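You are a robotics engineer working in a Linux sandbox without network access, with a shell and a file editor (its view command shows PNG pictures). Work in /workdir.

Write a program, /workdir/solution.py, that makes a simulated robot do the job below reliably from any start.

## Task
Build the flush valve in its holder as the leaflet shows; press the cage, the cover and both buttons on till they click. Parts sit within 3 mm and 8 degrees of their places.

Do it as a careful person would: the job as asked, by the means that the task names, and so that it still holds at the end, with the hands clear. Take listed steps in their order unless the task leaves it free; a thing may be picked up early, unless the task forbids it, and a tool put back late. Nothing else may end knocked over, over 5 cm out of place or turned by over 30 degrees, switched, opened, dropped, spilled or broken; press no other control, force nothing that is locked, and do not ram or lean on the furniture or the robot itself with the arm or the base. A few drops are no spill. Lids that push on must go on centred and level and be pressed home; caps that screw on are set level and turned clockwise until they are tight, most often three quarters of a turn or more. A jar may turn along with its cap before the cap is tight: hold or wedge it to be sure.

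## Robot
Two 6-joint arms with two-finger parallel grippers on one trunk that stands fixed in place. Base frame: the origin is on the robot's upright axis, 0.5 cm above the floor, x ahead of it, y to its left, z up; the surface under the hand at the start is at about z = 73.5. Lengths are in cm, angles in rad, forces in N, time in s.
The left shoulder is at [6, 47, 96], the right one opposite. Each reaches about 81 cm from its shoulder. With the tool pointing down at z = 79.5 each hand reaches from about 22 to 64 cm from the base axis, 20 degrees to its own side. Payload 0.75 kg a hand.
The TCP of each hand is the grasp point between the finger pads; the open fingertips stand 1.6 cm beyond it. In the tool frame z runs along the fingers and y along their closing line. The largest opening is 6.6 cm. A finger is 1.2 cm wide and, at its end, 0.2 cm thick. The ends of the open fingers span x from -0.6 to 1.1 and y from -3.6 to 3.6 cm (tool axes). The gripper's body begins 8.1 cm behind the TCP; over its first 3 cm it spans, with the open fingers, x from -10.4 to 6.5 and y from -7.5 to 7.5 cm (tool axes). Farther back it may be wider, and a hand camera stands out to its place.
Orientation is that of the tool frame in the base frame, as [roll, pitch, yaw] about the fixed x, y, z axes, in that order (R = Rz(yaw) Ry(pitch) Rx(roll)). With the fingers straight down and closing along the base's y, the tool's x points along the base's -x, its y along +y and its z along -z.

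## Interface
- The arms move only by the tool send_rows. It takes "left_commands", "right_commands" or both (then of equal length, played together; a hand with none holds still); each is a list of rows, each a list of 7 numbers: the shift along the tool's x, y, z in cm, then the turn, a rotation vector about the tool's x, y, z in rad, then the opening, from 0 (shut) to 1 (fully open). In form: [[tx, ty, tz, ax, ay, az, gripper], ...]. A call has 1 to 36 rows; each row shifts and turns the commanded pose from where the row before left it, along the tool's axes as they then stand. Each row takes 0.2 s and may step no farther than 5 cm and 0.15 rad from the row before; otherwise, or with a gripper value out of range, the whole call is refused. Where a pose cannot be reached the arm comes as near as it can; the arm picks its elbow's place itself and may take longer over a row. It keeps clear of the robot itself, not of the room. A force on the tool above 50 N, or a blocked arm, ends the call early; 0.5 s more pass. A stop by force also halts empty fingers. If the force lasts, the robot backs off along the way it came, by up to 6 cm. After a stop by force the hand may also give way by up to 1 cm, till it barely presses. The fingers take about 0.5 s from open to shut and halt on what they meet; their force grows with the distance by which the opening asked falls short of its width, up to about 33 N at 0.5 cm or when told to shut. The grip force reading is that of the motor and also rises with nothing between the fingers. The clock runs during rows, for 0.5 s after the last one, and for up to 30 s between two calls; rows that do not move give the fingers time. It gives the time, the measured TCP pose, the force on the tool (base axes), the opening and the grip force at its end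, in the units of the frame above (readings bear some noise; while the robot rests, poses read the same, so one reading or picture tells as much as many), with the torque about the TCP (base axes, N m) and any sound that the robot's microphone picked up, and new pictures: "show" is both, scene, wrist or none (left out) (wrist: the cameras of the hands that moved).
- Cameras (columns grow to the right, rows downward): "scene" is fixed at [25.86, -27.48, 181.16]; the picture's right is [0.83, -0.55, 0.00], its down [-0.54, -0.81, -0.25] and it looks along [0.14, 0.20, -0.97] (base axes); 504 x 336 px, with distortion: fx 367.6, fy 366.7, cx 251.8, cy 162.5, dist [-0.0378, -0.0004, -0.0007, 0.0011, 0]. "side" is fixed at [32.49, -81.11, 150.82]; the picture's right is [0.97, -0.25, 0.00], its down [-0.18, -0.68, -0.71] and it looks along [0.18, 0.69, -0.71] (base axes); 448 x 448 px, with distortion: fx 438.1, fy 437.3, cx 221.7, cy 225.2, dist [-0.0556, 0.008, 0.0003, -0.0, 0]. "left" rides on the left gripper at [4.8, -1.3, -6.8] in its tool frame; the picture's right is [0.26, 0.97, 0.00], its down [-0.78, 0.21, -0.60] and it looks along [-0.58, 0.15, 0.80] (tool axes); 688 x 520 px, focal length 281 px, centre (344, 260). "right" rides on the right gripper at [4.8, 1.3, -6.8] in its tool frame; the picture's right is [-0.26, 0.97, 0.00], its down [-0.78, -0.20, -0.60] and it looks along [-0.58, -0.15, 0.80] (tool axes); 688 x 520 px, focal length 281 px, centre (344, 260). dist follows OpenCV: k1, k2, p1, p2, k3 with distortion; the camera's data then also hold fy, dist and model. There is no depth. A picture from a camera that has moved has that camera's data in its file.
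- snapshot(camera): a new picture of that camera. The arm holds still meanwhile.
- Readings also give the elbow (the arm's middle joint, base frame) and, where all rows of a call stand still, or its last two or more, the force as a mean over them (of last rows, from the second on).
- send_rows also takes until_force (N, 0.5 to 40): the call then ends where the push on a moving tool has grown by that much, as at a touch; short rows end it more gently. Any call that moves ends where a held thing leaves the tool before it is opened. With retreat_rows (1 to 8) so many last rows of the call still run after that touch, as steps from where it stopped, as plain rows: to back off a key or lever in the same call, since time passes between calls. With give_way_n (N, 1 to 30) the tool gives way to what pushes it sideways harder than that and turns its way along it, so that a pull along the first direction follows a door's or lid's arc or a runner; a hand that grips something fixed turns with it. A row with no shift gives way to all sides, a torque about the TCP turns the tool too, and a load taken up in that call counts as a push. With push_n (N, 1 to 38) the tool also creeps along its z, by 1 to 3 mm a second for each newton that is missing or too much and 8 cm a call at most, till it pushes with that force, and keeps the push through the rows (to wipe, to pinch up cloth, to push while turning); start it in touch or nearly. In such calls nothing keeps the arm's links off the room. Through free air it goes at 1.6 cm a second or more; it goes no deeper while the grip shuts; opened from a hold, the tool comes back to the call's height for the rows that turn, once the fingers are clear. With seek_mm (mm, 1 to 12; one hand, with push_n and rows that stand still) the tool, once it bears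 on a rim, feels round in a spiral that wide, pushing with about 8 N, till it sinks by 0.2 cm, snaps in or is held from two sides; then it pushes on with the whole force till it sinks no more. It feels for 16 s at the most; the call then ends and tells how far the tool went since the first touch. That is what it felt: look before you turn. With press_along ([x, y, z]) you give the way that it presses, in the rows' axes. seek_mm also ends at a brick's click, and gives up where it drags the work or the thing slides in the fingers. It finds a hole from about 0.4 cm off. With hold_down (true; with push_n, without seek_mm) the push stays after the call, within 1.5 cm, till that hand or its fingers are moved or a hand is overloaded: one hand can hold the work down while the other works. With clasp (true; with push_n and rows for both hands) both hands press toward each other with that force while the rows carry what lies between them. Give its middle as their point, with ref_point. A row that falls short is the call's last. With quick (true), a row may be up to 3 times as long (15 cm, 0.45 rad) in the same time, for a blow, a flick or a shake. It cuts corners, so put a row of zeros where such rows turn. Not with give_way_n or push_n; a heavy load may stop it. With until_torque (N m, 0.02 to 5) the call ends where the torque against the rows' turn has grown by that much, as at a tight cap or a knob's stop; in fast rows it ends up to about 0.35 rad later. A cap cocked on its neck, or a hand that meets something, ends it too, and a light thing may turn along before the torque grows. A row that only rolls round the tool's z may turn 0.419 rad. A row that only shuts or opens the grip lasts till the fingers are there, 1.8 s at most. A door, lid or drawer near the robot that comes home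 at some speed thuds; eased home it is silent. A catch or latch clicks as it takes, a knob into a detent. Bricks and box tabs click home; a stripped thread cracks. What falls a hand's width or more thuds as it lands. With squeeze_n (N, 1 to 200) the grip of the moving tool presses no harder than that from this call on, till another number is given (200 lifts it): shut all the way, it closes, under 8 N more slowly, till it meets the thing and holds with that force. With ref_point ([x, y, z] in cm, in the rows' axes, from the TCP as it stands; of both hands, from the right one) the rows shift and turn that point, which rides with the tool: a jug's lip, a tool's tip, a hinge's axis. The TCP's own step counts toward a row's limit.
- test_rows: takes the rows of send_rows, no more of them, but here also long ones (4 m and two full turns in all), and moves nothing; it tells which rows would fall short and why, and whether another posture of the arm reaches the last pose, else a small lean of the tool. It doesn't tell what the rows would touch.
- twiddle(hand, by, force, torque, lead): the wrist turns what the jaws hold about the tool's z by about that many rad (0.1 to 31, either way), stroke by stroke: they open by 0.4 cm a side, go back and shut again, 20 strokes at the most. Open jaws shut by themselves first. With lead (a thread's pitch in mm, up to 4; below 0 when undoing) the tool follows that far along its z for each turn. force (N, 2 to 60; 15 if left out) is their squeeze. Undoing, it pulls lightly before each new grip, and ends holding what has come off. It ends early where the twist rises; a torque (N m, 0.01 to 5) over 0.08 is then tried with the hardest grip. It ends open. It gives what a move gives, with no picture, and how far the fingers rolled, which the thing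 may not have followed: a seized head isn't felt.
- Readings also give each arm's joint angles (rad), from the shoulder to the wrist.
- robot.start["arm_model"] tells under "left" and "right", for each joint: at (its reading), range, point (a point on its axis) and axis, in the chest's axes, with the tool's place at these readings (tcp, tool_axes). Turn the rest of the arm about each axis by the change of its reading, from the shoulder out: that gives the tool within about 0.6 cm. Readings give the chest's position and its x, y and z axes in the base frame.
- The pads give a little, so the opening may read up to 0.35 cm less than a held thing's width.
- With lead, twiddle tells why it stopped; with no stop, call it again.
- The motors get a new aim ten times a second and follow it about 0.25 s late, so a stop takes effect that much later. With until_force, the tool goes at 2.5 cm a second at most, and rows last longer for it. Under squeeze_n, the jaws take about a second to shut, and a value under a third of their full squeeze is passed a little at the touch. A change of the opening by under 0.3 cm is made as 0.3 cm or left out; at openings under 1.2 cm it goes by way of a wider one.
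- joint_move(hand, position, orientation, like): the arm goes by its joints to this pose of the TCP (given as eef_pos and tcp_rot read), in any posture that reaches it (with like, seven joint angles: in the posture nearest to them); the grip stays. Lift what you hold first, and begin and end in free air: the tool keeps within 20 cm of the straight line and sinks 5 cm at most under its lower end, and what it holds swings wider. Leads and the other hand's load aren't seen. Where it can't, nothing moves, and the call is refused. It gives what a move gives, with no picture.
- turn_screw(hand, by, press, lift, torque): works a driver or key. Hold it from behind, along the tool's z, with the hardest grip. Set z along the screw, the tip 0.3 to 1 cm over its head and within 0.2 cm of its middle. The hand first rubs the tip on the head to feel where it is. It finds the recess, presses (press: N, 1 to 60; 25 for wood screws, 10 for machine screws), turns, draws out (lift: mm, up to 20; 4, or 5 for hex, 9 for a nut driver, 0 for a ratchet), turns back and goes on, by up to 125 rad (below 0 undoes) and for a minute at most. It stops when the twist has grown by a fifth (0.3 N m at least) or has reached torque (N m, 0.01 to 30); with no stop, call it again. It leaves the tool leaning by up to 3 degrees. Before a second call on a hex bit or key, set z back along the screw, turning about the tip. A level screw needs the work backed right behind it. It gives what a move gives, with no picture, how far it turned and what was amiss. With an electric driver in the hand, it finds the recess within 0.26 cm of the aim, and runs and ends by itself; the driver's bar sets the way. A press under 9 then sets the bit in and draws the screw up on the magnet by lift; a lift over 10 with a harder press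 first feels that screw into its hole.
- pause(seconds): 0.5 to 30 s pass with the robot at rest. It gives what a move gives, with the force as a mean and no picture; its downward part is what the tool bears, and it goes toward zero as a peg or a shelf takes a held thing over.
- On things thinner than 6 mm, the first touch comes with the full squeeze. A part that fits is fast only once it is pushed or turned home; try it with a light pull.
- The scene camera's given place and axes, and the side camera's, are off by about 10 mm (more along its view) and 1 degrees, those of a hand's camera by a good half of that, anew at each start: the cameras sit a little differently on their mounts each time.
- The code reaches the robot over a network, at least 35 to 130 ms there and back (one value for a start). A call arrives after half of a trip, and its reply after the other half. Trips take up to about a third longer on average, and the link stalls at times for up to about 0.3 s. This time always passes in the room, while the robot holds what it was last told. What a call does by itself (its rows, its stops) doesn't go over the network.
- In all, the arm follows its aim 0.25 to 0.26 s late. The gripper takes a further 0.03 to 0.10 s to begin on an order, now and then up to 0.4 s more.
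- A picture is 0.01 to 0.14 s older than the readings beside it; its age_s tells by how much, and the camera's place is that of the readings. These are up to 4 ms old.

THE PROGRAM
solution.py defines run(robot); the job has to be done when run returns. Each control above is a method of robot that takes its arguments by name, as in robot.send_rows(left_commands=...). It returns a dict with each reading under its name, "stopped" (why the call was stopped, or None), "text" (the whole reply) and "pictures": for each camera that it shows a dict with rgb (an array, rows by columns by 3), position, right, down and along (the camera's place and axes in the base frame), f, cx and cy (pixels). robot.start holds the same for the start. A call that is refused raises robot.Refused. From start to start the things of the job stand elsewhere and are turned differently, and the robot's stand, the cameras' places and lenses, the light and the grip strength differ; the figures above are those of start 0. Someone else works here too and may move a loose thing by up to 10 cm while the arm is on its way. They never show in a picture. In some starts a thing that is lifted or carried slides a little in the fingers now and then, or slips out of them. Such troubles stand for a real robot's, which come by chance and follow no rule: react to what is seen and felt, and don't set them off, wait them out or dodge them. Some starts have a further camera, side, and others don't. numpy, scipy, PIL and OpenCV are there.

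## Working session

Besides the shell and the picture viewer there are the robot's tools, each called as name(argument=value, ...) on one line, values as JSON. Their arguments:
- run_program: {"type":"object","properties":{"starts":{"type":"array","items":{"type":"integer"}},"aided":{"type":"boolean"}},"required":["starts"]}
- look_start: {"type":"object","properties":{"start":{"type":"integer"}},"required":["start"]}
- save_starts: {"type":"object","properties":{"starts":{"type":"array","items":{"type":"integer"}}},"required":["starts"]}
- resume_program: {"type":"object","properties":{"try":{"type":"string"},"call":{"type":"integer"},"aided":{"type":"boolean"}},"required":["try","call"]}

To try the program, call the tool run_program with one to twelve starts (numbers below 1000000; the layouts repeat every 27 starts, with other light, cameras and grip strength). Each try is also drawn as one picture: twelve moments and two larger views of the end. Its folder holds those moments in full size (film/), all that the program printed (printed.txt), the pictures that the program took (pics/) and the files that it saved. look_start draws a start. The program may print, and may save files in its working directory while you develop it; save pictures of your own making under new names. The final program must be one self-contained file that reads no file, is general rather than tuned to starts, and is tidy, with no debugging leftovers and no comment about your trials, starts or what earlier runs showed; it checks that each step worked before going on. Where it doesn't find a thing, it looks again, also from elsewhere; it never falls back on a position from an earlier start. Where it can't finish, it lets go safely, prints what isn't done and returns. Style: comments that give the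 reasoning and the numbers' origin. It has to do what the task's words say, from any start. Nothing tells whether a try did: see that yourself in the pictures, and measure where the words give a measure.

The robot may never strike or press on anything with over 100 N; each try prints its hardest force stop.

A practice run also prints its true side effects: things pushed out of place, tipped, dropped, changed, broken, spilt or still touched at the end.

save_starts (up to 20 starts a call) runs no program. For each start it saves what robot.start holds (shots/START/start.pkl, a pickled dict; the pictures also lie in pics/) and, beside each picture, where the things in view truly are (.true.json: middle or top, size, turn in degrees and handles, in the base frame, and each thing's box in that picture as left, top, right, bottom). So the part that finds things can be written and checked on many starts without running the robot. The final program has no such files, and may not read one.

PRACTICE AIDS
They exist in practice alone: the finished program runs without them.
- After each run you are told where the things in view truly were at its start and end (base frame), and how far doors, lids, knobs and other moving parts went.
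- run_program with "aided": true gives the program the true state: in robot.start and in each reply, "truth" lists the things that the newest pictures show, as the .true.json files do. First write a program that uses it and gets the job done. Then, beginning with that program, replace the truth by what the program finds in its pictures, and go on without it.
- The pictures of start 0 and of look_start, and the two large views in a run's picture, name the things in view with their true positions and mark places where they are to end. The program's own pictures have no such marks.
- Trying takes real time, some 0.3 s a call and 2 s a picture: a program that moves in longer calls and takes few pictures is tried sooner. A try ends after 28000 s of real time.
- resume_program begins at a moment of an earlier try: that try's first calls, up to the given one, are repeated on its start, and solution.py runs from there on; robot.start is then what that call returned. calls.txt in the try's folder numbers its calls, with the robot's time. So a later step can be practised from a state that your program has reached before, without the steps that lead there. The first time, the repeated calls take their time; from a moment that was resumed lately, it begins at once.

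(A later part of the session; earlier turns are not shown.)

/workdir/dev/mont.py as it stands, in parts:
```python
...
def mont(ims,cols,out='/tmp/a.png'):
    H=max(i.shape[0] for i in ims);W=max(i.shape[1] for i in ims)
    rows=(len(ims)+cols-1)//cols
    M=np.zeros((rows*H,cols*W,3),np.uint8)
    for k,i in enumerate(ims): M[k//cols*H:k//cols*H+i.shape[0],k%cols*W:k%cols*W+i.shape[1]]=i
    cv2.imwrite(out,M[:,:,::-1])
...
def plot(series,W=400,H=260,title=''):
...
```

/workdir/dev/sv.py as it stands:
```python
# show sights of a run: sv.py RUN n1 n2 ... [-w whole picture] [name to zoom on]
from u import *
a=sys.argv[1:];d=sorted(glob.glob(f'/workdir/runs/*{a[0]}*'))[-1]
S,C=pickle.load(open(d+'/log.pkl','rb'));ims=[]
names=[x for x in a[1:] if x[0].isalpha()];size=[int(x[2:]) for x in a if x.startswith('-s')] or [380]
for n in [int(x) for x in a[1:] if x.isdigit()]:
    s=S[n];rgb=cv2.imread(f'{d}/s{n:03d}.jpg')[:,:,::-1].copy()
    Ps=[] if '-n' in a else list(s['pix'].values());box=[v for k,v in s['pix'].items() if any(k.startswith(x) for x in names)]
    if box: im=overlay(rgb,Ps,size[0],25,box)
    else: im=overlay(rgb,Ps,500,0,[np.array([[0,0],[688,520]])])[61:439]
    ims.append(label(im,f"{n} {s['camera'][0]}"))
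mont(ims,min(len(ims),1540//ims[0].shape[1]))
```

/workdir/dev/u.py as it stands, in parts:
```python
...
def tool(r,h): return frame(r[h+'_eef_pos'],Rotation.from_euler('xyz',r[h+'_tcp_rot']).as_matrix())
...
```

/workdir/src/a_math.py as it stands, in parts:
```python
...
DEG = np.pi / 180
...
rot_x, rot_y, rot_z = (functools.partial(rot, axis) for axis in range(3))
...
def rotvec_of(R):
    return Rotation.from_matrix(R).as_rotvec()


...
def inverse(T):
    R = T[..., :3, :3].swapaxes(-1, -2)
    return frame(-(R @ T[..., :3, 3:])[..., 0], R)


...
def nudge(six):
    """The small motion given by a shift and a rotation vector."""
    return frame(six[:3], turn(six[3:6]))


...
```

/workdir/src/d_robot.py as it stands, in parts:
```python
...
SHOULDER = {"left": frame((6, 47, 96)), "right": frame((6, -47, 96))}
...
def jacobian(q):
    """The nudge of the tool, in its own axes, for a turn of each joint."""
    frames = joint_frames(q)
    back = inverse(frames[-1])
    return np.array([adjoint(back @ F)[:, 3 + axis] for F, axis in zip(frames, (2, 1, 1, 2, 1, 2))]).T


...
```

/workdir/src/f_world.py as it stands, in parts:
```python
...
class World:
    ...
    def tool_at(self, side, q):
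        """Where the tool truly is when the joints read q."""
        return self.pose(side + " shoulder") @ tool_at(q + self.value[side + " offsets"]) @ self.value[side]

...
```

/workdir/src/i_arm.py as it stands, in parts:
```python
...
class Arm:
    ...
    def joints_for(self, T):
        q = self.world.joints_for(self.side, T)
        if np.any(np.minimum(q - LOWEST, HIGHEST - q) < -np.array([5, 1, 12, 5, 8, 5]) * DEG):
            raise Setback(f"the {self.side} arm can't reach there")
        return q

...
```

```bash
cd /workdir && sed -n '/== gasket/,/Traceback/p' runs/008*/log.txt
```

```text
  12 == gasket
  12 plan gasket left tilt 20 stops 0 costs 0.00 1.51
  15    #8 l 3 
  19    settle 3 [-0.9  1.1 -0.9] [-0.2 -0.  -0.1]
  22    settle 2 [ 0.3  0.3 -0.4] [ 0.1 -0.2  0.2]
  23    #9 l 2 
  24    gap 0.73 expected 0.83 18.70
  26    #10 l 2 gasket:0.82/0.7
  26    in hand change [-0.5 -0.1  0.1 -0.5 -0.5 -0.3] 0.73
  29    #11 l 7 gasket:0.68/0.2
  29    in hand change [-0.2  0.   0.1  0.2  0.1 -0.1] 0.73
  30    #12 r 9 gasket:0.77/1.9
  30    error [-1.5  2.5 28.8 -0.1  0.5  0. ] [-0.9  3.3 28.3  0.3  0.6 -0. ] [-1.2  3.3 28.6  0.6  0.4 -0. ]
  37    settle 6 [ 0.1  0.2 -0.6] [-0.1 -0.2  0.3]
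  38    #13 l 7 gasket:0.60/0.9
  38    in hand change [-0.   0.   0.  -0.2  0.2  0. ] 0.73
  39    #14 r 8 gasket:0.78/1.2
  39    error [ 0.1 -0.2  9.7 -0.3  0.1  0. ] [ 0.2 -0.   9.5 -0.4  0.3  0. ] [ 0.1 -0.   9.7 -0.2  0.2  0. ]
  44    settle 5 [-0.3 -0.3 -0.8] [ 0.1 -0.  -0.1]
  45    entered 0.31 [ 1.  -0.7  1.4 -0.2 -0.1 -0. ] [-1.8, 1.5, 4.9]
  46    down [ 1.1 -0.6  1.4 -0.1 -0.1 -0. ] [-1.8, 1.4, 7.0]
  47    #15 l 6 gasket:0.67/0.3
  47    in hand change [-0.1  0.  -0.2 -0.1  0.5 -0. ] 0.70
  48    #16 r 8 gasket:0.65/1.6
  48    error [ 1.1 -0.6  1.4 -0.1 -0.1 -0. ] [ 1.  -0.4  1.1 -0.1  0.3  0. ] [ 0.6 -0.5  1.5 -0.   0.   0. ]
  51    #17 r 9 
  52    #18 l 6 
  52    placed [True, True] [ 0.4 -0.6  1.7  0.6 -0.2  0. ]
  52 == seat
  52 plan seat left tilt 25 stops 0 costs 0.00 0.00
  55    #19 l 9 
  57    settle 1 [ 0.9 -0.1  0.8] [-0.1  0.2  0.1]
  61    settle 3 [-0.7  0.3 -0.3] [ 0.2 -0.1  0.2]
  62    #20 l 7 
  63    gap 0.70 expected 0.81 23.30
  65    #21 l 8 seat:0.74/0.8
  65    in hand change [ 0.1 -0.4  0.4 -0.4 -0.3 -0.9] 0.70
  68    #22 l 8 seat:0.71/0.5
  68    in hand change [-0.5  0.2  0.3  0.2  0.2  0.2] 0.70
  69    #23 r 11 seat:0.73/0.6
  69    error [-2.9  0.9 45.8 -0.2  0.3 -0. ] [-3.3  1.  45.7  0.   0.6  0.1] [-3.2  1.  45.6 -0.   0.7  0.1]
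  74    settle 4 [ 0.5 -0.5  0.9] [-0.2 -0.3  0.2]
  75    #24 l 7 seat:0.72/0.4
  75    in hand change [-0.1  0.1  0.1  0.1  0.1 -0. ] 0.70
  76    #25 r 11 seat:0.72/1.2
  76    error [-0.5 -0.5 26.9 -0.3  0.2  0.1] [-0.6 -0.2 26.8 -0.1  0.2  0.1] [-0.5 -0.1 26.7 -0.1  0.3  0. ]
  84    settle 7 [-1.3  1.5 -1.8] [-0.1 -0.2 -0. ]
  85    entered 2.17 [ 0.7  0.2 14.3 -0.3  0.   0.2] [-0.1, -0.9, 1.5]
  86    down [ 0.   0.1  1.5 -0.2  0.1  0.2] [-0.1, 0.7, 6.6]
  87    #26 l 6 seat:0.72/0.2
  87    in hand change [-0.3  0.1  0.1  0.1  0.1  0.1] 0.68
  88    #27 r 11 seat:0.78/1.8
  88    error [ 0.   0.1  1.5 -0.2  0.1  0.2] [-0.4  0.2  1.7  0.   0.3  0.3] [-0.2  0.3  1.6  0.1  0.1  0.4]
  91    #28 r 11 
  92    #29 l 8 
  92    placed [True, True] [-0.2  0.4  1.6  0.3 -0.1  0.3]
  92 == seal
  92 plan seal left tilt 25 stops 0 costs 0.00 2.42
  95    #30 l 1 
 104    settle 7 [ 0.4  1.5 -0.1] [-0.  -0.5  0.2]
 113    settle 7 [1.1 1.1 0.4] [-0.1 -0.4  0.3]
 114    #31 l 1 
 115    gap 1.78 expected 1.82 23.30
 117    #32 l 1 seal:0.78/0.5
 117    in hand change [ 0.2  0.3  0.2  0.5 -0.4  0. ] 1.78
 120    #33 l 10 seal:0.75/0.4
 120    in hand change [ 0.   0.  -0.   0.2  0.3 -0. ] 1.78
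 121    #34 r 11 seal:0.81/0.3
 121    error [ -0.4   1.4 112.4  -0.1   0.1   0. ] [ -0.1   1.1 112.4   0.3   0.3  -0. ] [ -0.2   1.2 112.5   0.4   0.3  -0. ]
 124    settle 2 [-0.5  0.2  1.1] [ 0.1 -0.2 -0. ]
 125    #35 l 10 seal:0.74/0.4
 125    in hand change [-0.  -0.   0.  -0.1 -0.  -0. ] 1.78
 126    #36 r 11 seal:0.73/1.3
 126    error [ 0.3  0.5 92.2 -0.   0.2  0. ] [ 0.1  0.2 92.  -0.2  0.2  0. ] [ 0.   0.2 91.9 -0.1  0.1  0. ]
 126    settle 0 [-0.2 -0.  -1. ] [-0.  -0.1  0. ]
 127    entered 8.73 [ 1.6  0.8 82.8  0.1 -0.5  0. ] [1.4, -0.4, 5.9]
 128    down [ 2.4  0.9  5.   0.4 -0.5  0. ] [1.2, -0.9, 7.2]
 129    #37 l 8 gasket:0.54/3.2 seal:0.61/0.9 cover:0.36/0.6
 129    in hand change [-0.5 -0.4  0.5 -0.4  0.4 -0. ] 1.76
 130    #38 r 11 seal:0.60/1.1
 130    error [ 2.4  0.9  5.   0.4 -0.5  0. ] [ 1.4  0.8  5.3  0.2 -0.2  0. ] [ 1.3  0.7  5.5  0.1 -0.3  0. ]
 133    #39 r 11 seal:0.54/3.9
 134    #40 l 9 
 134    placed [True, True] [ 1.   0.5  4.1  2.6 -0.4  0. ]
 134 == tube
 134 plan tube left tilt 25 stops 0 costs 0.00 2.01
 137    #41 l 1 
 140    settle 2 [ 0.4 -0.3  1.6] [ 0.2 -0.4 -0.2]
 142    settle 1 [-0.1 -0.1 -0.4] [ 0.2 -0.2 -0. ]
 143    #42 l 1 
 144    gap 2.11 expected 2.23 23.10
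 146    #43 l 1 tube:0.69/0.5
 146    in hand change [-0.2  0.2  0.2  0.1  0.1 -0. ] 2.11
 149    #44 l 10 tube:0.62/0.4
 149    in hand change [-0.  -0.2  0.1 -0.1 -0.3  0. ] 2.11
 150    #45 r 12 tube:0.82/0.8
 150    error [ -0.6   1.3 101.6  -0.3  -0.   -0. ] [ -1.    0.4 101.5  -0.3  -0.3  -0. ] [ -1.    0.4 101.7  -0.4  -0.2  -0. ]
 154    settle 3 [ 0.1 -0.7  1.2] [-0.2 -0.5 -0. ]
 155    #46 l 11 tube:0.60/0.4
 155    in hand change [-0.1  0.   0.   0.1  0.1 -0. ] 2.11
 156    #47 r 12 tube:0.81/1.2
 156    error [-0.7  0.1 79.2 -0.4  0.4  0. ] [-0.9  0.1 79.  -0.2  0.4  0. ] [-0.8  0.1 78.9 -0.1  0.4  0. ]
 164    settle 7 [-0.8  0.4 -3.2] [-0.4  0.2  0.1]
 165    entered 7.44 [-0.  -0.3 65.6 -0.   0.1  0. ] [0.5, -0.5, 1.6]
 166    down [ 1.3 -1.   5.3 -0.3 -0.3 -0. ] [-0.8, 1.8, 8.4]
 167    #48 l 8 seat:0.64/6.5 tube:0.61/0.3
 167    in hand change [-0.2 -0.3  0.1 -0.3  0.1  0. ] 2.11
 168    #49 r 11 seat:0.70/4.1 tube:0.77/1.7 seal:0.30/0.7
 168    error [ 1.3 -1.   5.3 -0.3 -0.3 -0. ] [ 1.1 -0.3  5.  -0.7 -0.2 -0. ] [ 1.  -0.4  4.9 -0.6 -0.3 -0. ]
 171    #50 r 11 seal:0.35/0.7
 172    #51 l 10 seat:0.74/5.5
 172    placed [True, True] [ 0.9 -0.3  4.9 -0.3 -0.3 -0. ]
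 172 == green float
 172 plan green float left tilt 30 stops 0 costs 0.00 1.40
 175    #52 l 10 
 178    settle 2 [-0.6  0.5 -1.7] [-0.2 -0.   0.2]
 183    settle 4 [ 0.5  0.1 -0. ] [-0.1  0.1 -0.2]
 184    #53 l 7 
 185    gap 4.19 expected 4.30 23.60
 187    #54 l 9 green float:0.83/1.0
 187    in hand change [ 1.1  0.1  0.1 -0.1 -0.2 -0. ] 4.19
 190    #55 l 11 green float:0.81/0.4
 190    in hand change [ 0.3  0.1 -0.2  0.1  0.  -0. ] 4.19
 191    #56 r 10 green float:0.76/0.9
 191    error [-2.5 -1.5 92.1 -0.2  0.2  0. ] [-1.9 -1.1 91.7 -0.1  0.2  0. ] [-1.9 -1.2 91.6  0.   0.1 -0. ]
 193    settle 1 [ 0.1 -0.3  1.7] [ 0.  -0.3 -0. ]
 194    #57 l 12 seat:0.66/4.7 green float:0.82/0.2
 194    in hand change [-0. -0.  0.  0.  0.  0.] 4.19
 195    #58 r 10 green float:0.69/1.1
 195    error [-0.2  0.2 68.4  0.   0.3 -0. ] [ 0.   0.4 68.4  0.1  0.3 -0. ] [-0.2  0.4 68.6  0.2  0.3 -0. ]
 195    settle 0 [ 0.  -0.4 -1. ] [ 0.1 -0.3 -0.1]
 196    entered 6.41 [-0.1  0.5 57.5  0.3  0.2 -0. ] [1.4, -0.9, 1.5]
 197    down [-0.2 -0.3  0.6 -0.2 -0.2 -0. ] [1.6, -1.3, 3.3]
 198    #59 l 10 seat:0.68/4.2 green float:0.74/0.2
 198    in hand change [-0.  -0.  -0.1 -0.2  0.1  0. ] 4.19
 199    #60 r 9 green float:0.79/0.8
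 199    error [-0.2 -0.3  0.6 -0.2 -0.2 -0. ] [-0.  -0.1  0.5 -0.4 -0.1 -0. ] [ 0.1 -0.1  0.3 -0.3 -0.1 -0. ]
 202    #61 r 10 
 203    #62 l 12 
 203    placed [True, True] [ 0.3 -0.1  0.4  0.3  0.1 -0. ]
 203 == blue float
 203 plan blue float left tilt 30 stops 0 costs 0.00 1.38
 206    #63 l 1 
 208    settle 1 [-0.2  0.9 -2.3] [-0.2  0.1  0.3]
 211    settle 2 [-0.4 -0.4 -1. ] [-0.   0.   0.3]
 212    #64 l 1 
 213    gap 4.19 expected 4.30 22.90
 215    #65 l 1 blue float:0.82/0.2
 215    in hand change [-0.1  0.   0.  -0.2  0.2 -0. ] 4.19
 218    #66 l 12 blue float:0.78/0.2
 218    in hand change [ 0.  -0.1 -0.  -0.1 -0.1  0. ] 4.19
 219    #67 r 10 blue float:0.72/0.6
 219    error [-3.7  1.1 70.  -0.5  0.2  0. ] [-3.6  1.6 69.8 -0.7  0.2  0. ] [-3.6  1.6 69.8 -0.6  0.2  0. ]
 224    settle 4 [ 0.8 -0.  -0.6] [-0.1 -0.3  0.3]
 225    #68 l 13 blue float:0.80/0.3
 225    in hand change [-0.1 -0.1  0.  -0.1  0.  -0. ] 4.19
 226    #69 r 10 blue float:0.72/1.3
 226    error [-0.3 -0.7 50.  -0.4  0.1  0. ] [-0.3 -0.6 49.9 -0.5  0.1  0. ] [-0.4 -0.7 50.2 -0.4  0.1  0. ]
 228    settle 2 [ 0.  -0.3  0.4] [-0.   0.1  0.1]
 229    entered 4.34 [-0.6 -0.7 36.2 -0.1  0.2  0. ] [2.4, -0.8, 1.8]
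 230    down [ 0.3 -0.6  1.1  0.1 -0.1  0. ] [0.1, 1.1, 3.7]
 231    #70 l 13 seat:0.68/4.4 blue float:0.75/0.1
 231    in hand change [-0.1 -0.  -0.  -0.1  0.1 -0. ] 4.19
 232    #71 r 10 blue float:0.80/1.0
 232    error [ 0.3 -0.6  1.1  0.1 -0.1  0. ] [ 0.2 -0.6  0.8  0.   0.  -0. ] [ 0.4 -0.5  0.6  0.1  0.1 -0. ]
 235    #72 r 10 
 236    #73 l 13 seat:0.72/4.1
 236    placed [True, True] [ 0.3 -0.3  0.4 -0.1  0.5  0. ]
 236 == cage
 236 plan cage right tilt -65 stops 0 costs 0.10 2.79
 239    #74 r 9 small button:0.48/2.3
 246    settle 6 [-0.3 -0.8 -1.2] [0.  0.1 0.1]
 255    settle 7 [ 0.7 -1.  -1.3] [ 0.2 -0.1  0. ]
 256    #75 r 4 
 257    gap 5.16 expected 5.29 22.60
 259    #76 r 5 cage:0.60/1.1
 259    in hand change [ 1.3 -0.9 -0.4 -0.8 -0.5 -0.9] 5.16
 262    #77 r 8 cage:0.65/0.5
 262    in hand change [-0.1  0.4 -0.1  0.3  0.1  0.3] 5.16
 263    #78 l 10 cage:0.84/2.2 seal:0.32/0.9
 263    error [ -3.5  -1.5 100.8  -0.5   0.5  -0.4] [ -4.2  -0.6 100.3  -0.2   0.5  -0.4] [ -4.2  -0.6 100.1  -0.5   0.6  -0.1]
 265    settle 1 [-0.2 -0.8 -0.7] [-0.  -0.1 -0.2]
 266    #79 r 8 cage:0.63/1.1
 266    in hand change [-0.   0.1  0.1  0.2  0.  -0.2] 5.16
 267    #80 l 10 cage:0.79/2.8 seal:0.33/0.6
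 267    error [-0.2 -0.8 76.  -0.2  0.1 -0.1] [-0.6 -0.9 76.  -0.   0.1 -0.4] [-0.4 -0.8 76.5 -0.2  0.1 -0.3]
 275    settle 7 [0.1 1.2 1.8] [-0.1  0.1 -0. ]
 276    entered 6.93 [-1.6  0.9 63.6  0.2  0.4 -0. ] [1.1, 0.3, 1.1]
 278    settle 1 [-0.7 -0.1 -0.9] [ 0.2  0.1 -0.1]
 279    #81 r 7 cage:0.59/1.2
 279    in hand change [-0.1  0.1  0.   0.1  0.1  0.2] 5.16
 280    #82 l 9 cage:0.71/2.8
 280    error [-0.7 -0.  16.2 -0.  -0.1 -0.2] [-0.8  0.  15.8 -0.1 -0.  -0.2] [-0.5  0.1 16.2  0.1 -0.1 -0.1]
 282    settle 2 [ 0.1 -0.4 -0.4] [-0.2 -0.   0.3]
 283    entered 0.93 [-0.1  1.   1.4  0.3  0.2 -0.2] [0.8, -0.1, 1.4]
 284    down [-0.4  0.4  1.1  0.2  0.3  0. ] [-3.2, -3.4, 4.9]
 285    #83 r 8 cage:0.59/0.5
 285    in hand change [ 0.1 -0.  -0.3  0.1 -0.1 -0.2] 5.16
 286    #84 l 10 cage:0.65/2.1
 286    error [-0.4  0.4  1.1  0.2  0.3  0. ] [-0.5  0.2  0.8  0.3  0.4 -0.2] [-0.4  0.2  1.   0.4  0.2 -0.1]
 287    !! {'heard': 'snap'}
 287    press 8 [-0.5  0.7  0.   0.4  0.  -0.3] [-1.6, -2.5, 7.0]
 288    press 16 [-0.3  0.9 -0.1  0.4 -0.2 -0.4] [-2.1, -1.3, 15.4]
 289    press 24 [-0.1  1.  -0.1  0.4 -0.3 -0.4] [-0.2, 0.6, 22.6]
 290    press 32 [ 0.   1.3 -0.2  0.4 -0.4 -0.7] [1.3, 1.6, 31.7]
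 292    #85 r 6 cage:0.59/0.4
 292    in hand change [-0.6 -0.3  0.  -0.3  0.5 -0.2] 5.16
 293    #86 l 10 cage:0.65/2.0
 293    error [ 0.5  1.2 -0.2  0.6 -0.5 -0.6] [-0.3  0.6 -0.2  0.3  0.1 -0.7] [-0.1  0.6  0.1  0.5 -0.1 -0.6]
 296    #87 l 10 
 297    #88 r 9 cage:0.66/5.6
 297    placed [True, True] [ 0.1  0.1 -1.  -0.7 -0.5  0.1]
 297 == pipe
 297 plan pipe right tilt 30 stops 0 costs 0.00 0.30
 300    #89 r 10 
 302    settle 1 [ 1.1 -0.8 -0.7] [ 0.2 -0.   0.3]
 307    settle 4 [0.8 0.  0.8] [ 0.2 -0.2  0.1]
 308    #90 r 7 
 309    gap 2.57 expected 2.65 23.20
 311    #91 r 4 pipe:0.86/0.7
 311    in hand change [ 1.   0.4 -0.5  0.3 -0.7  0. ] 2.57
 314    #92 r 6 pipe:0.63/0.1
 314    in hand change [-0.1 -0.  -0.1 -0.1  0.1 -0. ] 2.57
 315    #93 l 11 pipe:0.88/2.2
 315    error [ 0.6 -3.7 46.7 -0.1 -0.1 -0. ] [ 0.6 -3.8 46.5 -0.1 -0.1 -0. ] [ 0.6 -4.5 47.3 -0.2 -0.  -0. ]
 317    settle 1 [ 0.5 -0.5  1.1] [ 0.4  0.  -0.1]
 318    #94 r 6 pipe:0.54/0.7
 318    in hand change [ 0.  -0.3  0.  -0.3 -0.   0. ] 2.57
 319    #95 l 11 pipe:0.90/1.2
 319    error [-0.4  0.5 26.1  0.   0.4 -0. ] [-0.2  0.2 26.2 -0.2  0.3  0. ] [-0.2  0.2 26.5 -0.2  0.4  0. ]
 320    settle 1 [-0.   0.1  1.3] [ 0.  -0.  -0.1]
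 321    entered 2.12 [ 0.6  1.5 18.4  0.2 -0.3  0. ] [0.3, -1.2, 6.5]
 322    #96 r 6 pipe:0.64/1.1
 322    in hand change [-0.2 -2.2 -0.8 -1.5  0.2  0. ] 2.57
 323    #97 l 11 pipe:0.83/1.9
 323    error [ 0.6  1.5 18.4  0.2 -0.3  0. ] [ 0.3 -0.7 17.5 -1.2 -0.2 -0. ] [ 0.3  0.1 17.3 -0.8 -0.2 -0. ]
 325    #98 r 4 pipe:0.65/0.6 seat:0.29/2.4 cage:0.30/1.8 gasket:0.50/1.0
 325    in hand change [-0.   0.3  0.1  0.2  0.   0. ] 2.57
 326    #99 l 9 pipe:0.86/1.4 cage:0.43/4.6
 326    error [-4.4  1.3 23.9 -0.4  1.   0. ] [-4.3  1.4 24.  -0.3  1.   0. ] [-4.3  1.3 24.4 -0.2  1.   0. ]
 334    settle 7 [ 1.3 -2.  -0.8] [0.1 0.2 0.2]
 335    entered 2.12 [ 1.  -0.1 18.3  0.3  0.3 -0. ] [-0.1, 0.2, 4.7]
 336    #100 r 6 pipe:0.67/0.5
 336    in hand change [-0.2 -0.7 -0.3 -0.3  0.2  0. ] 2.57
 337    #101 l 11 pipe:0.84/2.5
 337    error [ 1.  -0.1 18.3  0.3  0.3 -0. ] [ 0.7 -0.6 17.7  0.   0.6 -0. ] [ 0.7  0.3 17.6  0.7  0.6 -0. ]
 339    #102 r 5 pipe:0.68/0.9 seat:0.47/3.0 cage:0.40/1.9 gasket:0.47/0.8
 339    in hand change [ 0.   0.6  0.1  0.4 -0.   0. ] 2.57
 340    #103 l 11 pipe:0.80/2.3
 340    error [-3.7 -0.9 22.1 -0.7  0.7  0. ] [-3.2 -0.3 22.1 -0.3  0.7  0. ] [-3.2 -0.2 22.6 -0.2  0.7  0. ]
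 348    settle 7 [-0.2  1.1  2.3] [ 0.  -0.3 -0.2]
 349    entered 2.12 [ 0.8  0.1 18.3  0.1 -0.1  0. ] [-3.1, -3.6, 4.1]
 350    #104 r 6 pipe:0.61/0.4
 350    in hand change [-0.2  0.7  0.2  0.6  0.1 -0. ] 2.54
 351    #105 l 11 pipe:0.80/3.7 cage:0.64/4.1
 351    error [ 0.8  0.1 18.3  0.1 -0.1  0. ] [ 0.5  0.2 18.4  0.7 -0.1  0. ] [ 0.5  1.5 17.9  1.4 -0.1  0. ]
 353    #106 r 6 pipe:0.67/1.3
 353    in hand change [-0.1  0.8 -0.1  0.6  0.1 -0. ] 2.54
 354    #107 l 11 pipe:0.79/2.4
 354    error [-4.   2.2 29.1 -0.4  0.5  0. ] [-4.   2.9 29.   0.3  0.5 -0. ] [-3.9  3.1 29.4  0.5  0.5 -0. ]
 357    settle 3 [0.1 0.1 0.7] [ 0.2  0.1 -0.4]
 358    entered 2.12 [ 2.3  2.  18.3  0.7 -0.2  0. ] [2.7, 0.4, 8.9]
 359    #108 r 6 pipe:0.70/1.0
 359    in hand change [-0.5 -2.5 -0.2 -1.7  0.3 -0. ] 2.54
 360    #109 l 11 pipe:0.77/2.5
 360    error [ 2.3  2.  18.3  0.7 -0.2  0. ] [ 1.6 -0.4 18.  -0.9  0.   0. ] [ 1.6  0.4 17.7 -0.6  0.   0. ]
 361 Traceback (most recent call last):
```

```bash
cd /workdir && python3 dev/sv.py 008 37 38 39 40 48 49 seal -n -s500; cp /tmp/a.png /tmp/b.png; python3 dev/sv.py 008 17 27 29 36 84 97 96 gasket seat pipe -s380
```

```text
(no output)
```

View /tmp/b.png

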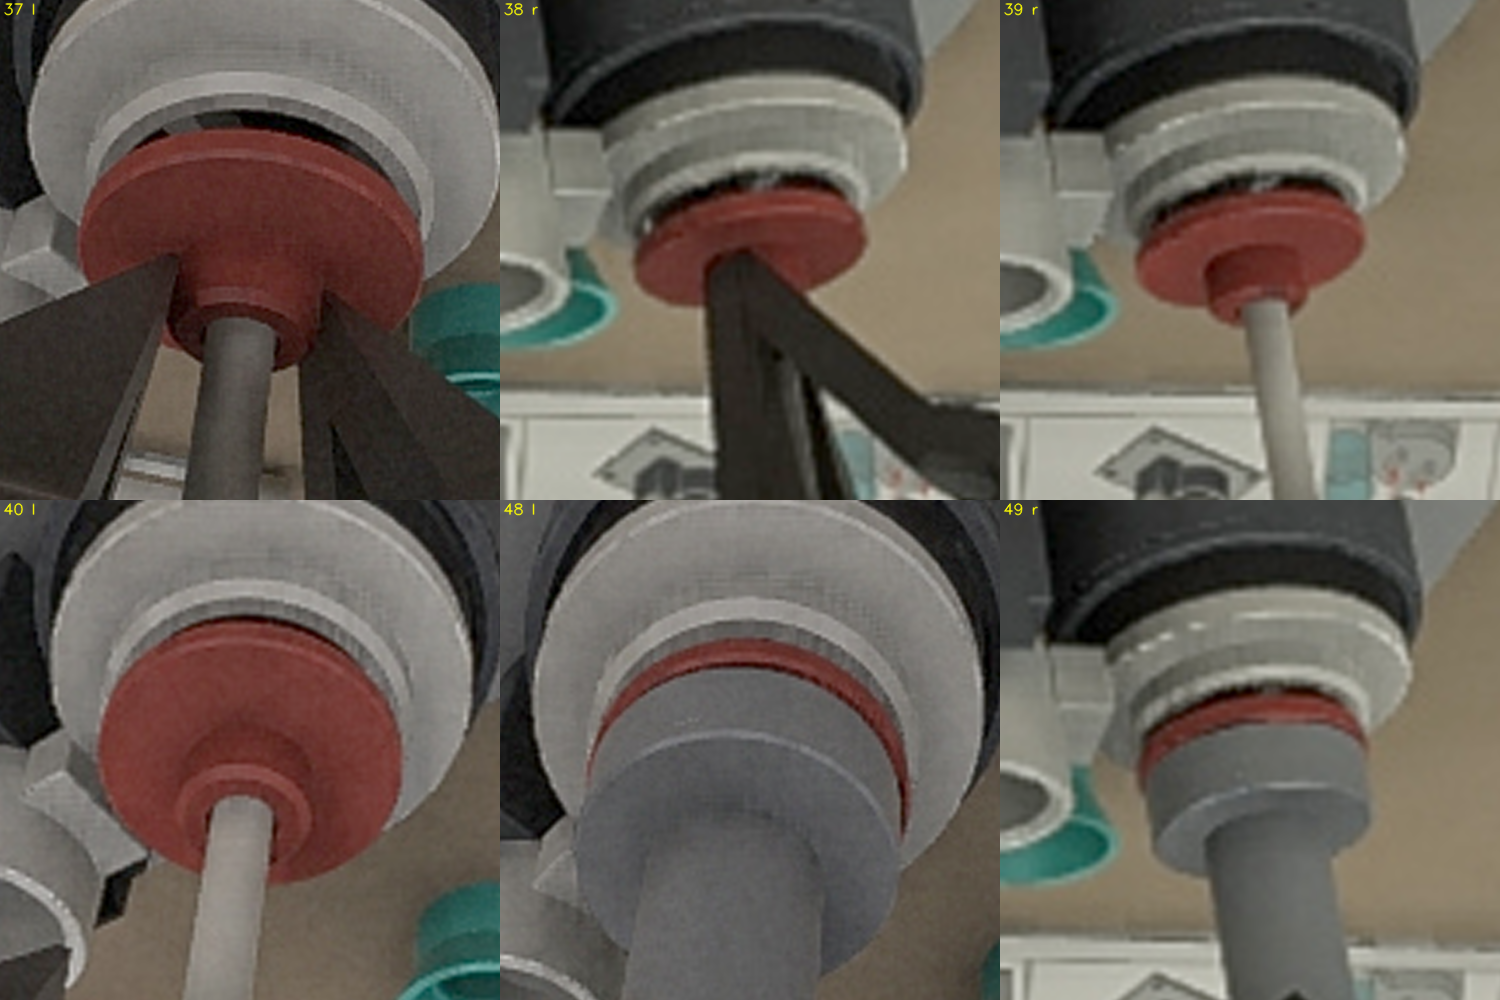

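View /workdir/runs/008_start10/film.png

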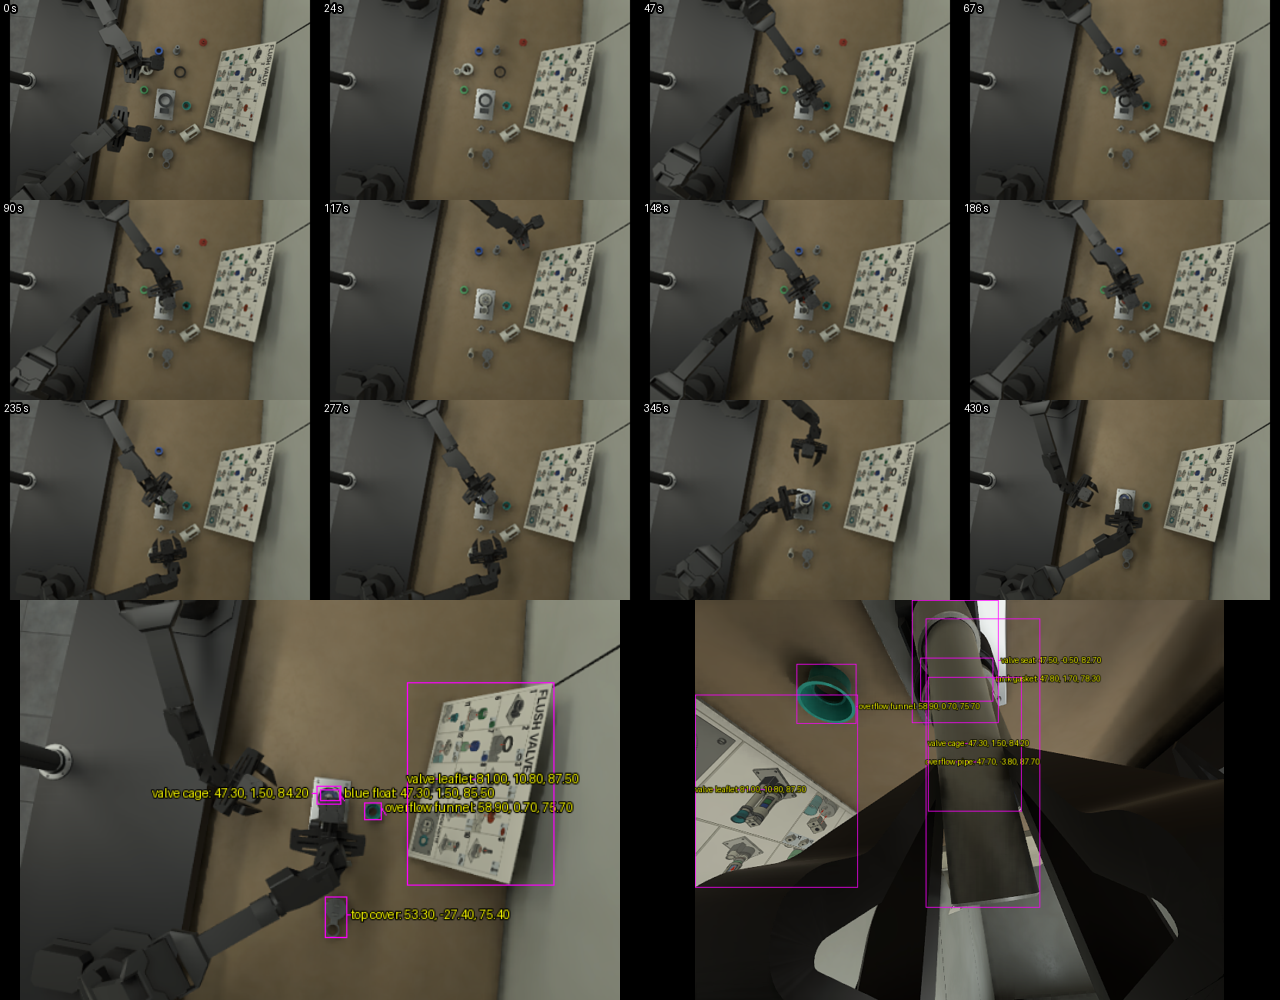

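```bash
cd /workdir && cat > dev/servo.py <<'E'
from u import *
def moves(run):
    d=sorted(glob.glob(f'/workdir/runs/*{run}*'))[-1]
    S,C=pickle.load(open(d+'/log.pkl','rb'))
    q=dict(S[0]['before']['joints']);cmd={h:tool_at(q[h]) for h in q};out=[]
    for n,k,kw,r in C:
        if k!='send_rows': continue
        h='left' if 'left_commands' in kw else 'right';rows=kw[h+'_commands'];c0=cmd[h]
        for row in rows: cmd[h]=cmd[h]@nudge(np.array(row))
        q1={s:joints_for(inverse(SHOULDER[s])@tool(r,s)) for s in q}
        out.append(dict(n=n,h=h,rows=len(rows),a0=joints_for(c0),a1=joints_for(cmd[h]),q0=q[h],q1=q1[h],F=np.array(r[h+'_force']),kw=kw,r=r))
        q=q1
        if r['stopped']: cmd[h]=tool_at(q[h])
    return out
if __name__=='__main__':
    M=moves(sys.argv[1])
    for m in M:
        if any(a<=m['n']<=b for a,b in eval(sys.argv[2])): print(m['n'],m['h'][0],m['rows'],'daim',((m['a1']-m['a0'])/DEG),'dq',((m['q1']-m['q0'])/DEG),'lead',((m['a1']-m['q1'])/DEG))
    ims=[]
    for j in range(6):
        im=np.full((330,500,3),255,np.uint8);cv2.line(im,(250,0),(250,330),(200,200,200))
        for y in np.arange(-1.5,1.6,.5): cv2.line(im,(0,int(165-y*100)),(500,int(165-y*100)),(200,200,200) if y else (0,0,0))
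        for m in M:
            dq=(m['q1']-m['q0'])[j]/DEG;lead=(m['a1']-m['q1'])[j]/DEG
            cv2.circle(im,(int(250+35*np.arcsinh(dq/.03)),int(165-100*lead)),2,(200,0,0) if m['h']=='left' else (0,0,220),-1)
        ims.append(im)
    mont(ims,3)
E
python3 dev/servo.py 008 "[(77,84),(97,104),(157,164)]"
```

```text
77 l 1 daim [ 0.16  0.12  0.19 -0.72 -0.28  0.58] dq [-0.01 -0.01  0.04 -0.   -0.03 -0.  ] lead [-0.13 -1.85  1.1  -0.48 -1.09  0.53]
78 l 1 daim [ 0.21 -0.    0.   -0.2  -0.    0.3 ] dq [ 0.   -0.09  0.22 -0.66 -0.69  0.34] lead [ 0.08 -1.76  0.89 -0.02 -0.4   0.49]
79 l 1 daim [ 0.18  0.22  0.01  0.61 -0.01 -0.11] dq [-0.01  0.    0.01  0.61  0.03  0.01] lead [ 0.27 -1.54  0.88 -0.02 -0.43  0.36]
80 l 1 daim [ 0.04  0.2   0.   -0.39 -0.01 -0.22] dq [ 0.02  0.01 -0.04 -0.11  0.09 -0.07] lead [ 0.29 -1.35  0.93 -0.3  -0.53  0.21]
81 l 1 daim [ 0.02  0.14  0.   -0.1  -0.    0.03] dq [-0.01  0.03 -0.05 -0.03 -0.03  0.01] lead [ 0.31 -1.24  0.98 -0.36 -0.51  0.23]
82 l 1 daim [ 0.02 -0.    0.   -0.06 -0.    0.02] dq [ 0.01 -0.02  0.12 -0.02 -0.09  0.04] lead [ 0.32 -1.22  0.86 -0.41 -0.41  0.21]
83 l 1 daim [ 0.01  0.11  0.   -0.03 -0.   -0.12] dq [ 0.02  0.03 -0.04 -0.09 -0.08 -0.03] lead [ 0.32 -1.14  0.9  -0.35 -0.34  0.12]
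84 l 1 daim [-0.03 -0.01  0.    0.32  0.37  0.06] dq [-0.02 -0.04  0.36  0.05  0.25  0.01] lead [ 0.32 -1.11  0.54 -0.08 -0.22  0.17]
97 l 1 daim [-0.03  0.45  0.46 -0.23 -0.19 -0.09] dq [ 0.02  0.42  0.04  0.15 -0.24 -0.54] lead [ 0.34 -0.11  0.53  1.2  -0.38 -0.9 ]
98 l 1 daim [-0.13 -1.05  0.28 -0.    0.15 -0.  ] dq [-0.03 -0.03  0.07  0.08  0.41 -0.36] lead [ 0.24 -1.13  0.74  1.11 -0.64 -0.54]
99 l 1 daim [ 0.02 -0.23  0.1  -0.   -0.14 -0.  ] dq [ 0.03  0.07 -0.22 -0.19 -0.16  0.21] lead [ 0.22 -1.44  1.06  1.31 -0.63 -0.75]
100 l 1 daim [-0.16 -0.31  0.   -0.    0.   -0.  ] dq [ 0.01 -0.05  0.1  -0.05 -0.02  0.03] lead [ 0.05 -1.69  0.96  1.36 -0.6  -0.79]
101 l 1 daim [-0.23 -0.26  0.   -0.    0.   -0.  ] dq [-0.03 -0.19  0.03  0.17 -0.15 -0.21] lead [-0.15 -1.76  0.92  1.19 -0.46 -0.58]
102 l 1 daim [-0.04 -0.06  0.   -0.    0.   -0.  ] dq [0. 0. 0. 0. 0. 0.] lead [-0.19 -1.82  0.92  1.19 -0.46 -0.58]
103 l 1 daim [-0.04 -0.04  0.    0.   -0.    0.  ] dq [ 0.01 -0.03  0.02 -0.2   0.23  0.26] lead [-0.24 -1.84  0.9   1.39 -0.68 -0.84]
104 l 1 daim [-0.03 -0.    0.   -0.    0.   -0.  ] dq [-0.16  0.02 -0.03  0.2   0.14 -0.18] lead [-0.11 -1.86  0.93  1.19 -0.82 -0.66]
157 l 1 daim [-0.05  0.05  0.01 -0.75 -0.07  0.33] dq [ 0.04 -0.04  0.03 -0.25  0.13  0.16] lead [-0.23 -1.99  1.29 -0.11 -1.38  0.15]
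158 l 1 daim [-0.07 -0.01  0.01  0.41 -0.01 -0.36] dq [-0.01  0.03 -0.08  0.11  0.02 -0.01] lead [-0.29 -2.02  1.37  0.19 -1.41 -0.2 ]
159 l 1 daim [-0.04 -0.    0.   -0.07 -0.   -0.05] dq [-0.03 -0.12  0.03  0.19 -0.26 -0.03] lead [-0.3  -1.9   1.35 -0.08 -1.16 -0.22]
160 l 1 daim [-0.01 -0.01  0.01 -0.32 -0.01 -0.03] dq [-0.   -0.07  0.09 -0.28 -0.19 -0.07] lead [-0.31 -1.84  1.27 -0.11 -0.98 -0.18]
161 l 1 daim [-0.01 -0.01  0.01  0.41 -0.01  0.22] dq [ 0.02 -0.01  0.04 -0.06  0.41  0.16] lead [-0.35 -1.84  1.24  0.36 -1.4  -0.12]
162 l 1 daim [-0.04 -0.01  0.01  0.16 -0.01 -0.21] dq [-0.02 -0.13  0.17  0.22 -0.64 -0.02] lead [-0.37 -1.71  1.09  0.29 -0.77 -0.3 ]
163 l 1 daim [-0.02  0.46  0.02 -0.31 -0.02 -0.11] dq [-0.02  0.01  0.04  0.   -0.05 -0.01] lead [-0.38 -1.26  1.07 -0.02 -0.74 -0.41]
164 l 1 daim [-0.01  0.41  0.   -0.24 -0.   -0.1 ] dq [ 0.01  0.08  0.1  -0.48 -0.12  0.01] lead [-0.4  -0.93  0.97  0.23 -0.63 -0.52]
```

View /tmp/a.png

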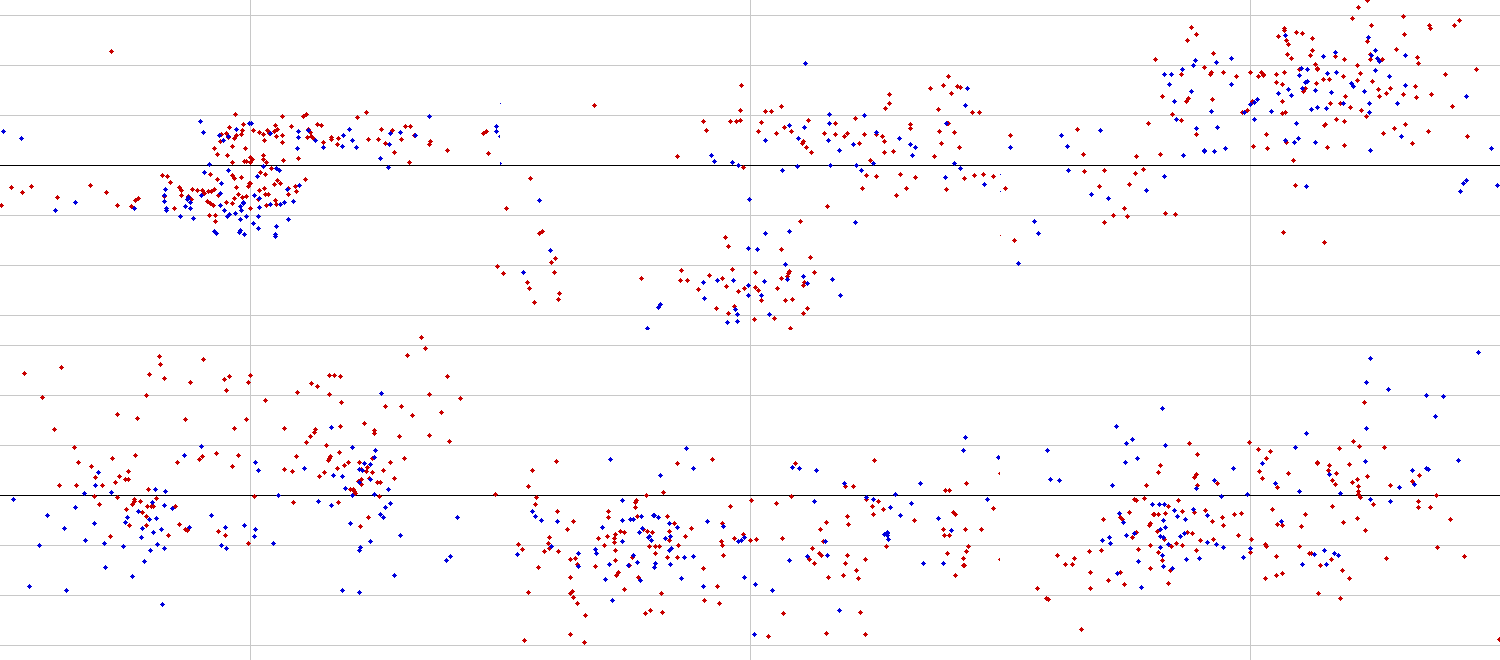

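```bash
cd /workdir && cat > /tmp/l.py <<'E'
import sys; sys.path[:0]=['/workdir/dev']
from servo import *
K=np.array([7600, 26500, 22700, 5000, 10500, 5000])
M=moves('008');ims=[]
for h in SHOULDER:
    D=[];N=[];TL=[];DQ=[]
    for m in M:
        if m['h']!=h: continue
        R=tool_at(m['q1'])[:3,:3];w=-np.r_[R.T@m['F'],R.T@np.array(m['r'][h+'_ft_torque'])*100]
        tl=jacobian(m['q1']).T@w/K;A=tool_at(m['a1']);B=tool_at(m['q1']+tl);Z=rot_z(-m['q1'][0])
        D.append(np.r_[Z@(B-A)[:3,3]*10,Z@rotvec_of(B[:3,:3]@A[:3,:3].T)/DEG]);N.append(m['n']);TL.append(tl/DEG);DQ.append((m['q1']-m['q0'])/DEG)
    D=np.array(D);TL=np.array(TL);DQ=np.array(DQ)
    ims+=[plot([(np.arange(len(D)),D[:,k]) for k in range(3)],750,300,h+' mm radial,tang,z'),plot([(np.arange(len(D)),D[:,k]) for k in range(3,6)],750,300,'deg')]
    print(h,D.mean(0),D.std(0),np.diff(D,axis=0).std(0))
    for j in range(6): print(j,np.percentile(TL[DQ[:,j]<-.15,j],[20,50,80]),np.percentile(TL[DQ[:,j]>.15,j],[20,50,80]))
mont(ims,2)
print(M[40]['r']['text'][600:]);print([m['r']['text'][650:] for m in M if m['n'] in(128,287)])
E
python3 /tmp/l.py
```

```text
left [-0.54 -1.2  -3.82 -0.28  0.75 -0.08] [2.53 3.5  7.4  0.3  1.01 0.46] [2.57 4.1  7.01 0.28 1.   0.54]
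0 [-0.18  0.07  0.33] [-0.15  0.08  0.19]
1 [-0.18 -0.04  0.06] [-0.02  0.14  0.25]
2 [-0.4  -0.34 -0.28] [0.17 0.29 0.4 ]
3 [-0.05  0.04  0.15] [-0.16 -0.03  0.12]
4 [-0.15  0.15  0.49] [-0.37  0.08  0.54]
5 [-0.05 -0.02  0.  ] [-0.    0.03  0.06]
right [-1.01  2.12 -3.81  0.16  0.67  0.2 ] [3.37 5.56 7.34 0.37 1.05 0.72] [3.06 5.7  6.68 0.44 0.93 0.79]
0 [-0.31 -0.06  0.08] [-0.46 -0.03  0.17]
1 [-0.26 -0.01  0.04] [-0.08  0.03  0.14]
2 [-0.43 -0.38 -0.18] [0.12 0.24 0.4 ]
3 [-0.18  0.    0.17] [-0.27 -0.06  0.16]
4 [-0.32  0.04  0.67] [-0.09  0.21  0.35]
5 [-0.08 -0.05 -0.03] [0.01 0.03 0.08]
ts allow a turn about the tool's z of: [0.873, -5.061]
chest position: [0.0, -0.01, 95.99]
chest axes: [[1.0, 0.0, 0.0], [0.0, 1.0, 0.0], [0.0, 0.0, 1.0]]
[', -2.967]\nchest position: [-0.01, -0.01, 95.99]\nchest axes: [[1.0, 0.0, 0.0001], [0.0, 1.0, 0.0], [-0.0001, 0.0, 1.0]]', '-1.92]\nchest position: [-0.01, -0.01, 95.99]\nchest axes: [[1.0, 0.0, 0.0001], [0.0, 1.0, 0.0], [-0.0001, 0.0, 1.0]]\nheard: snap']
```

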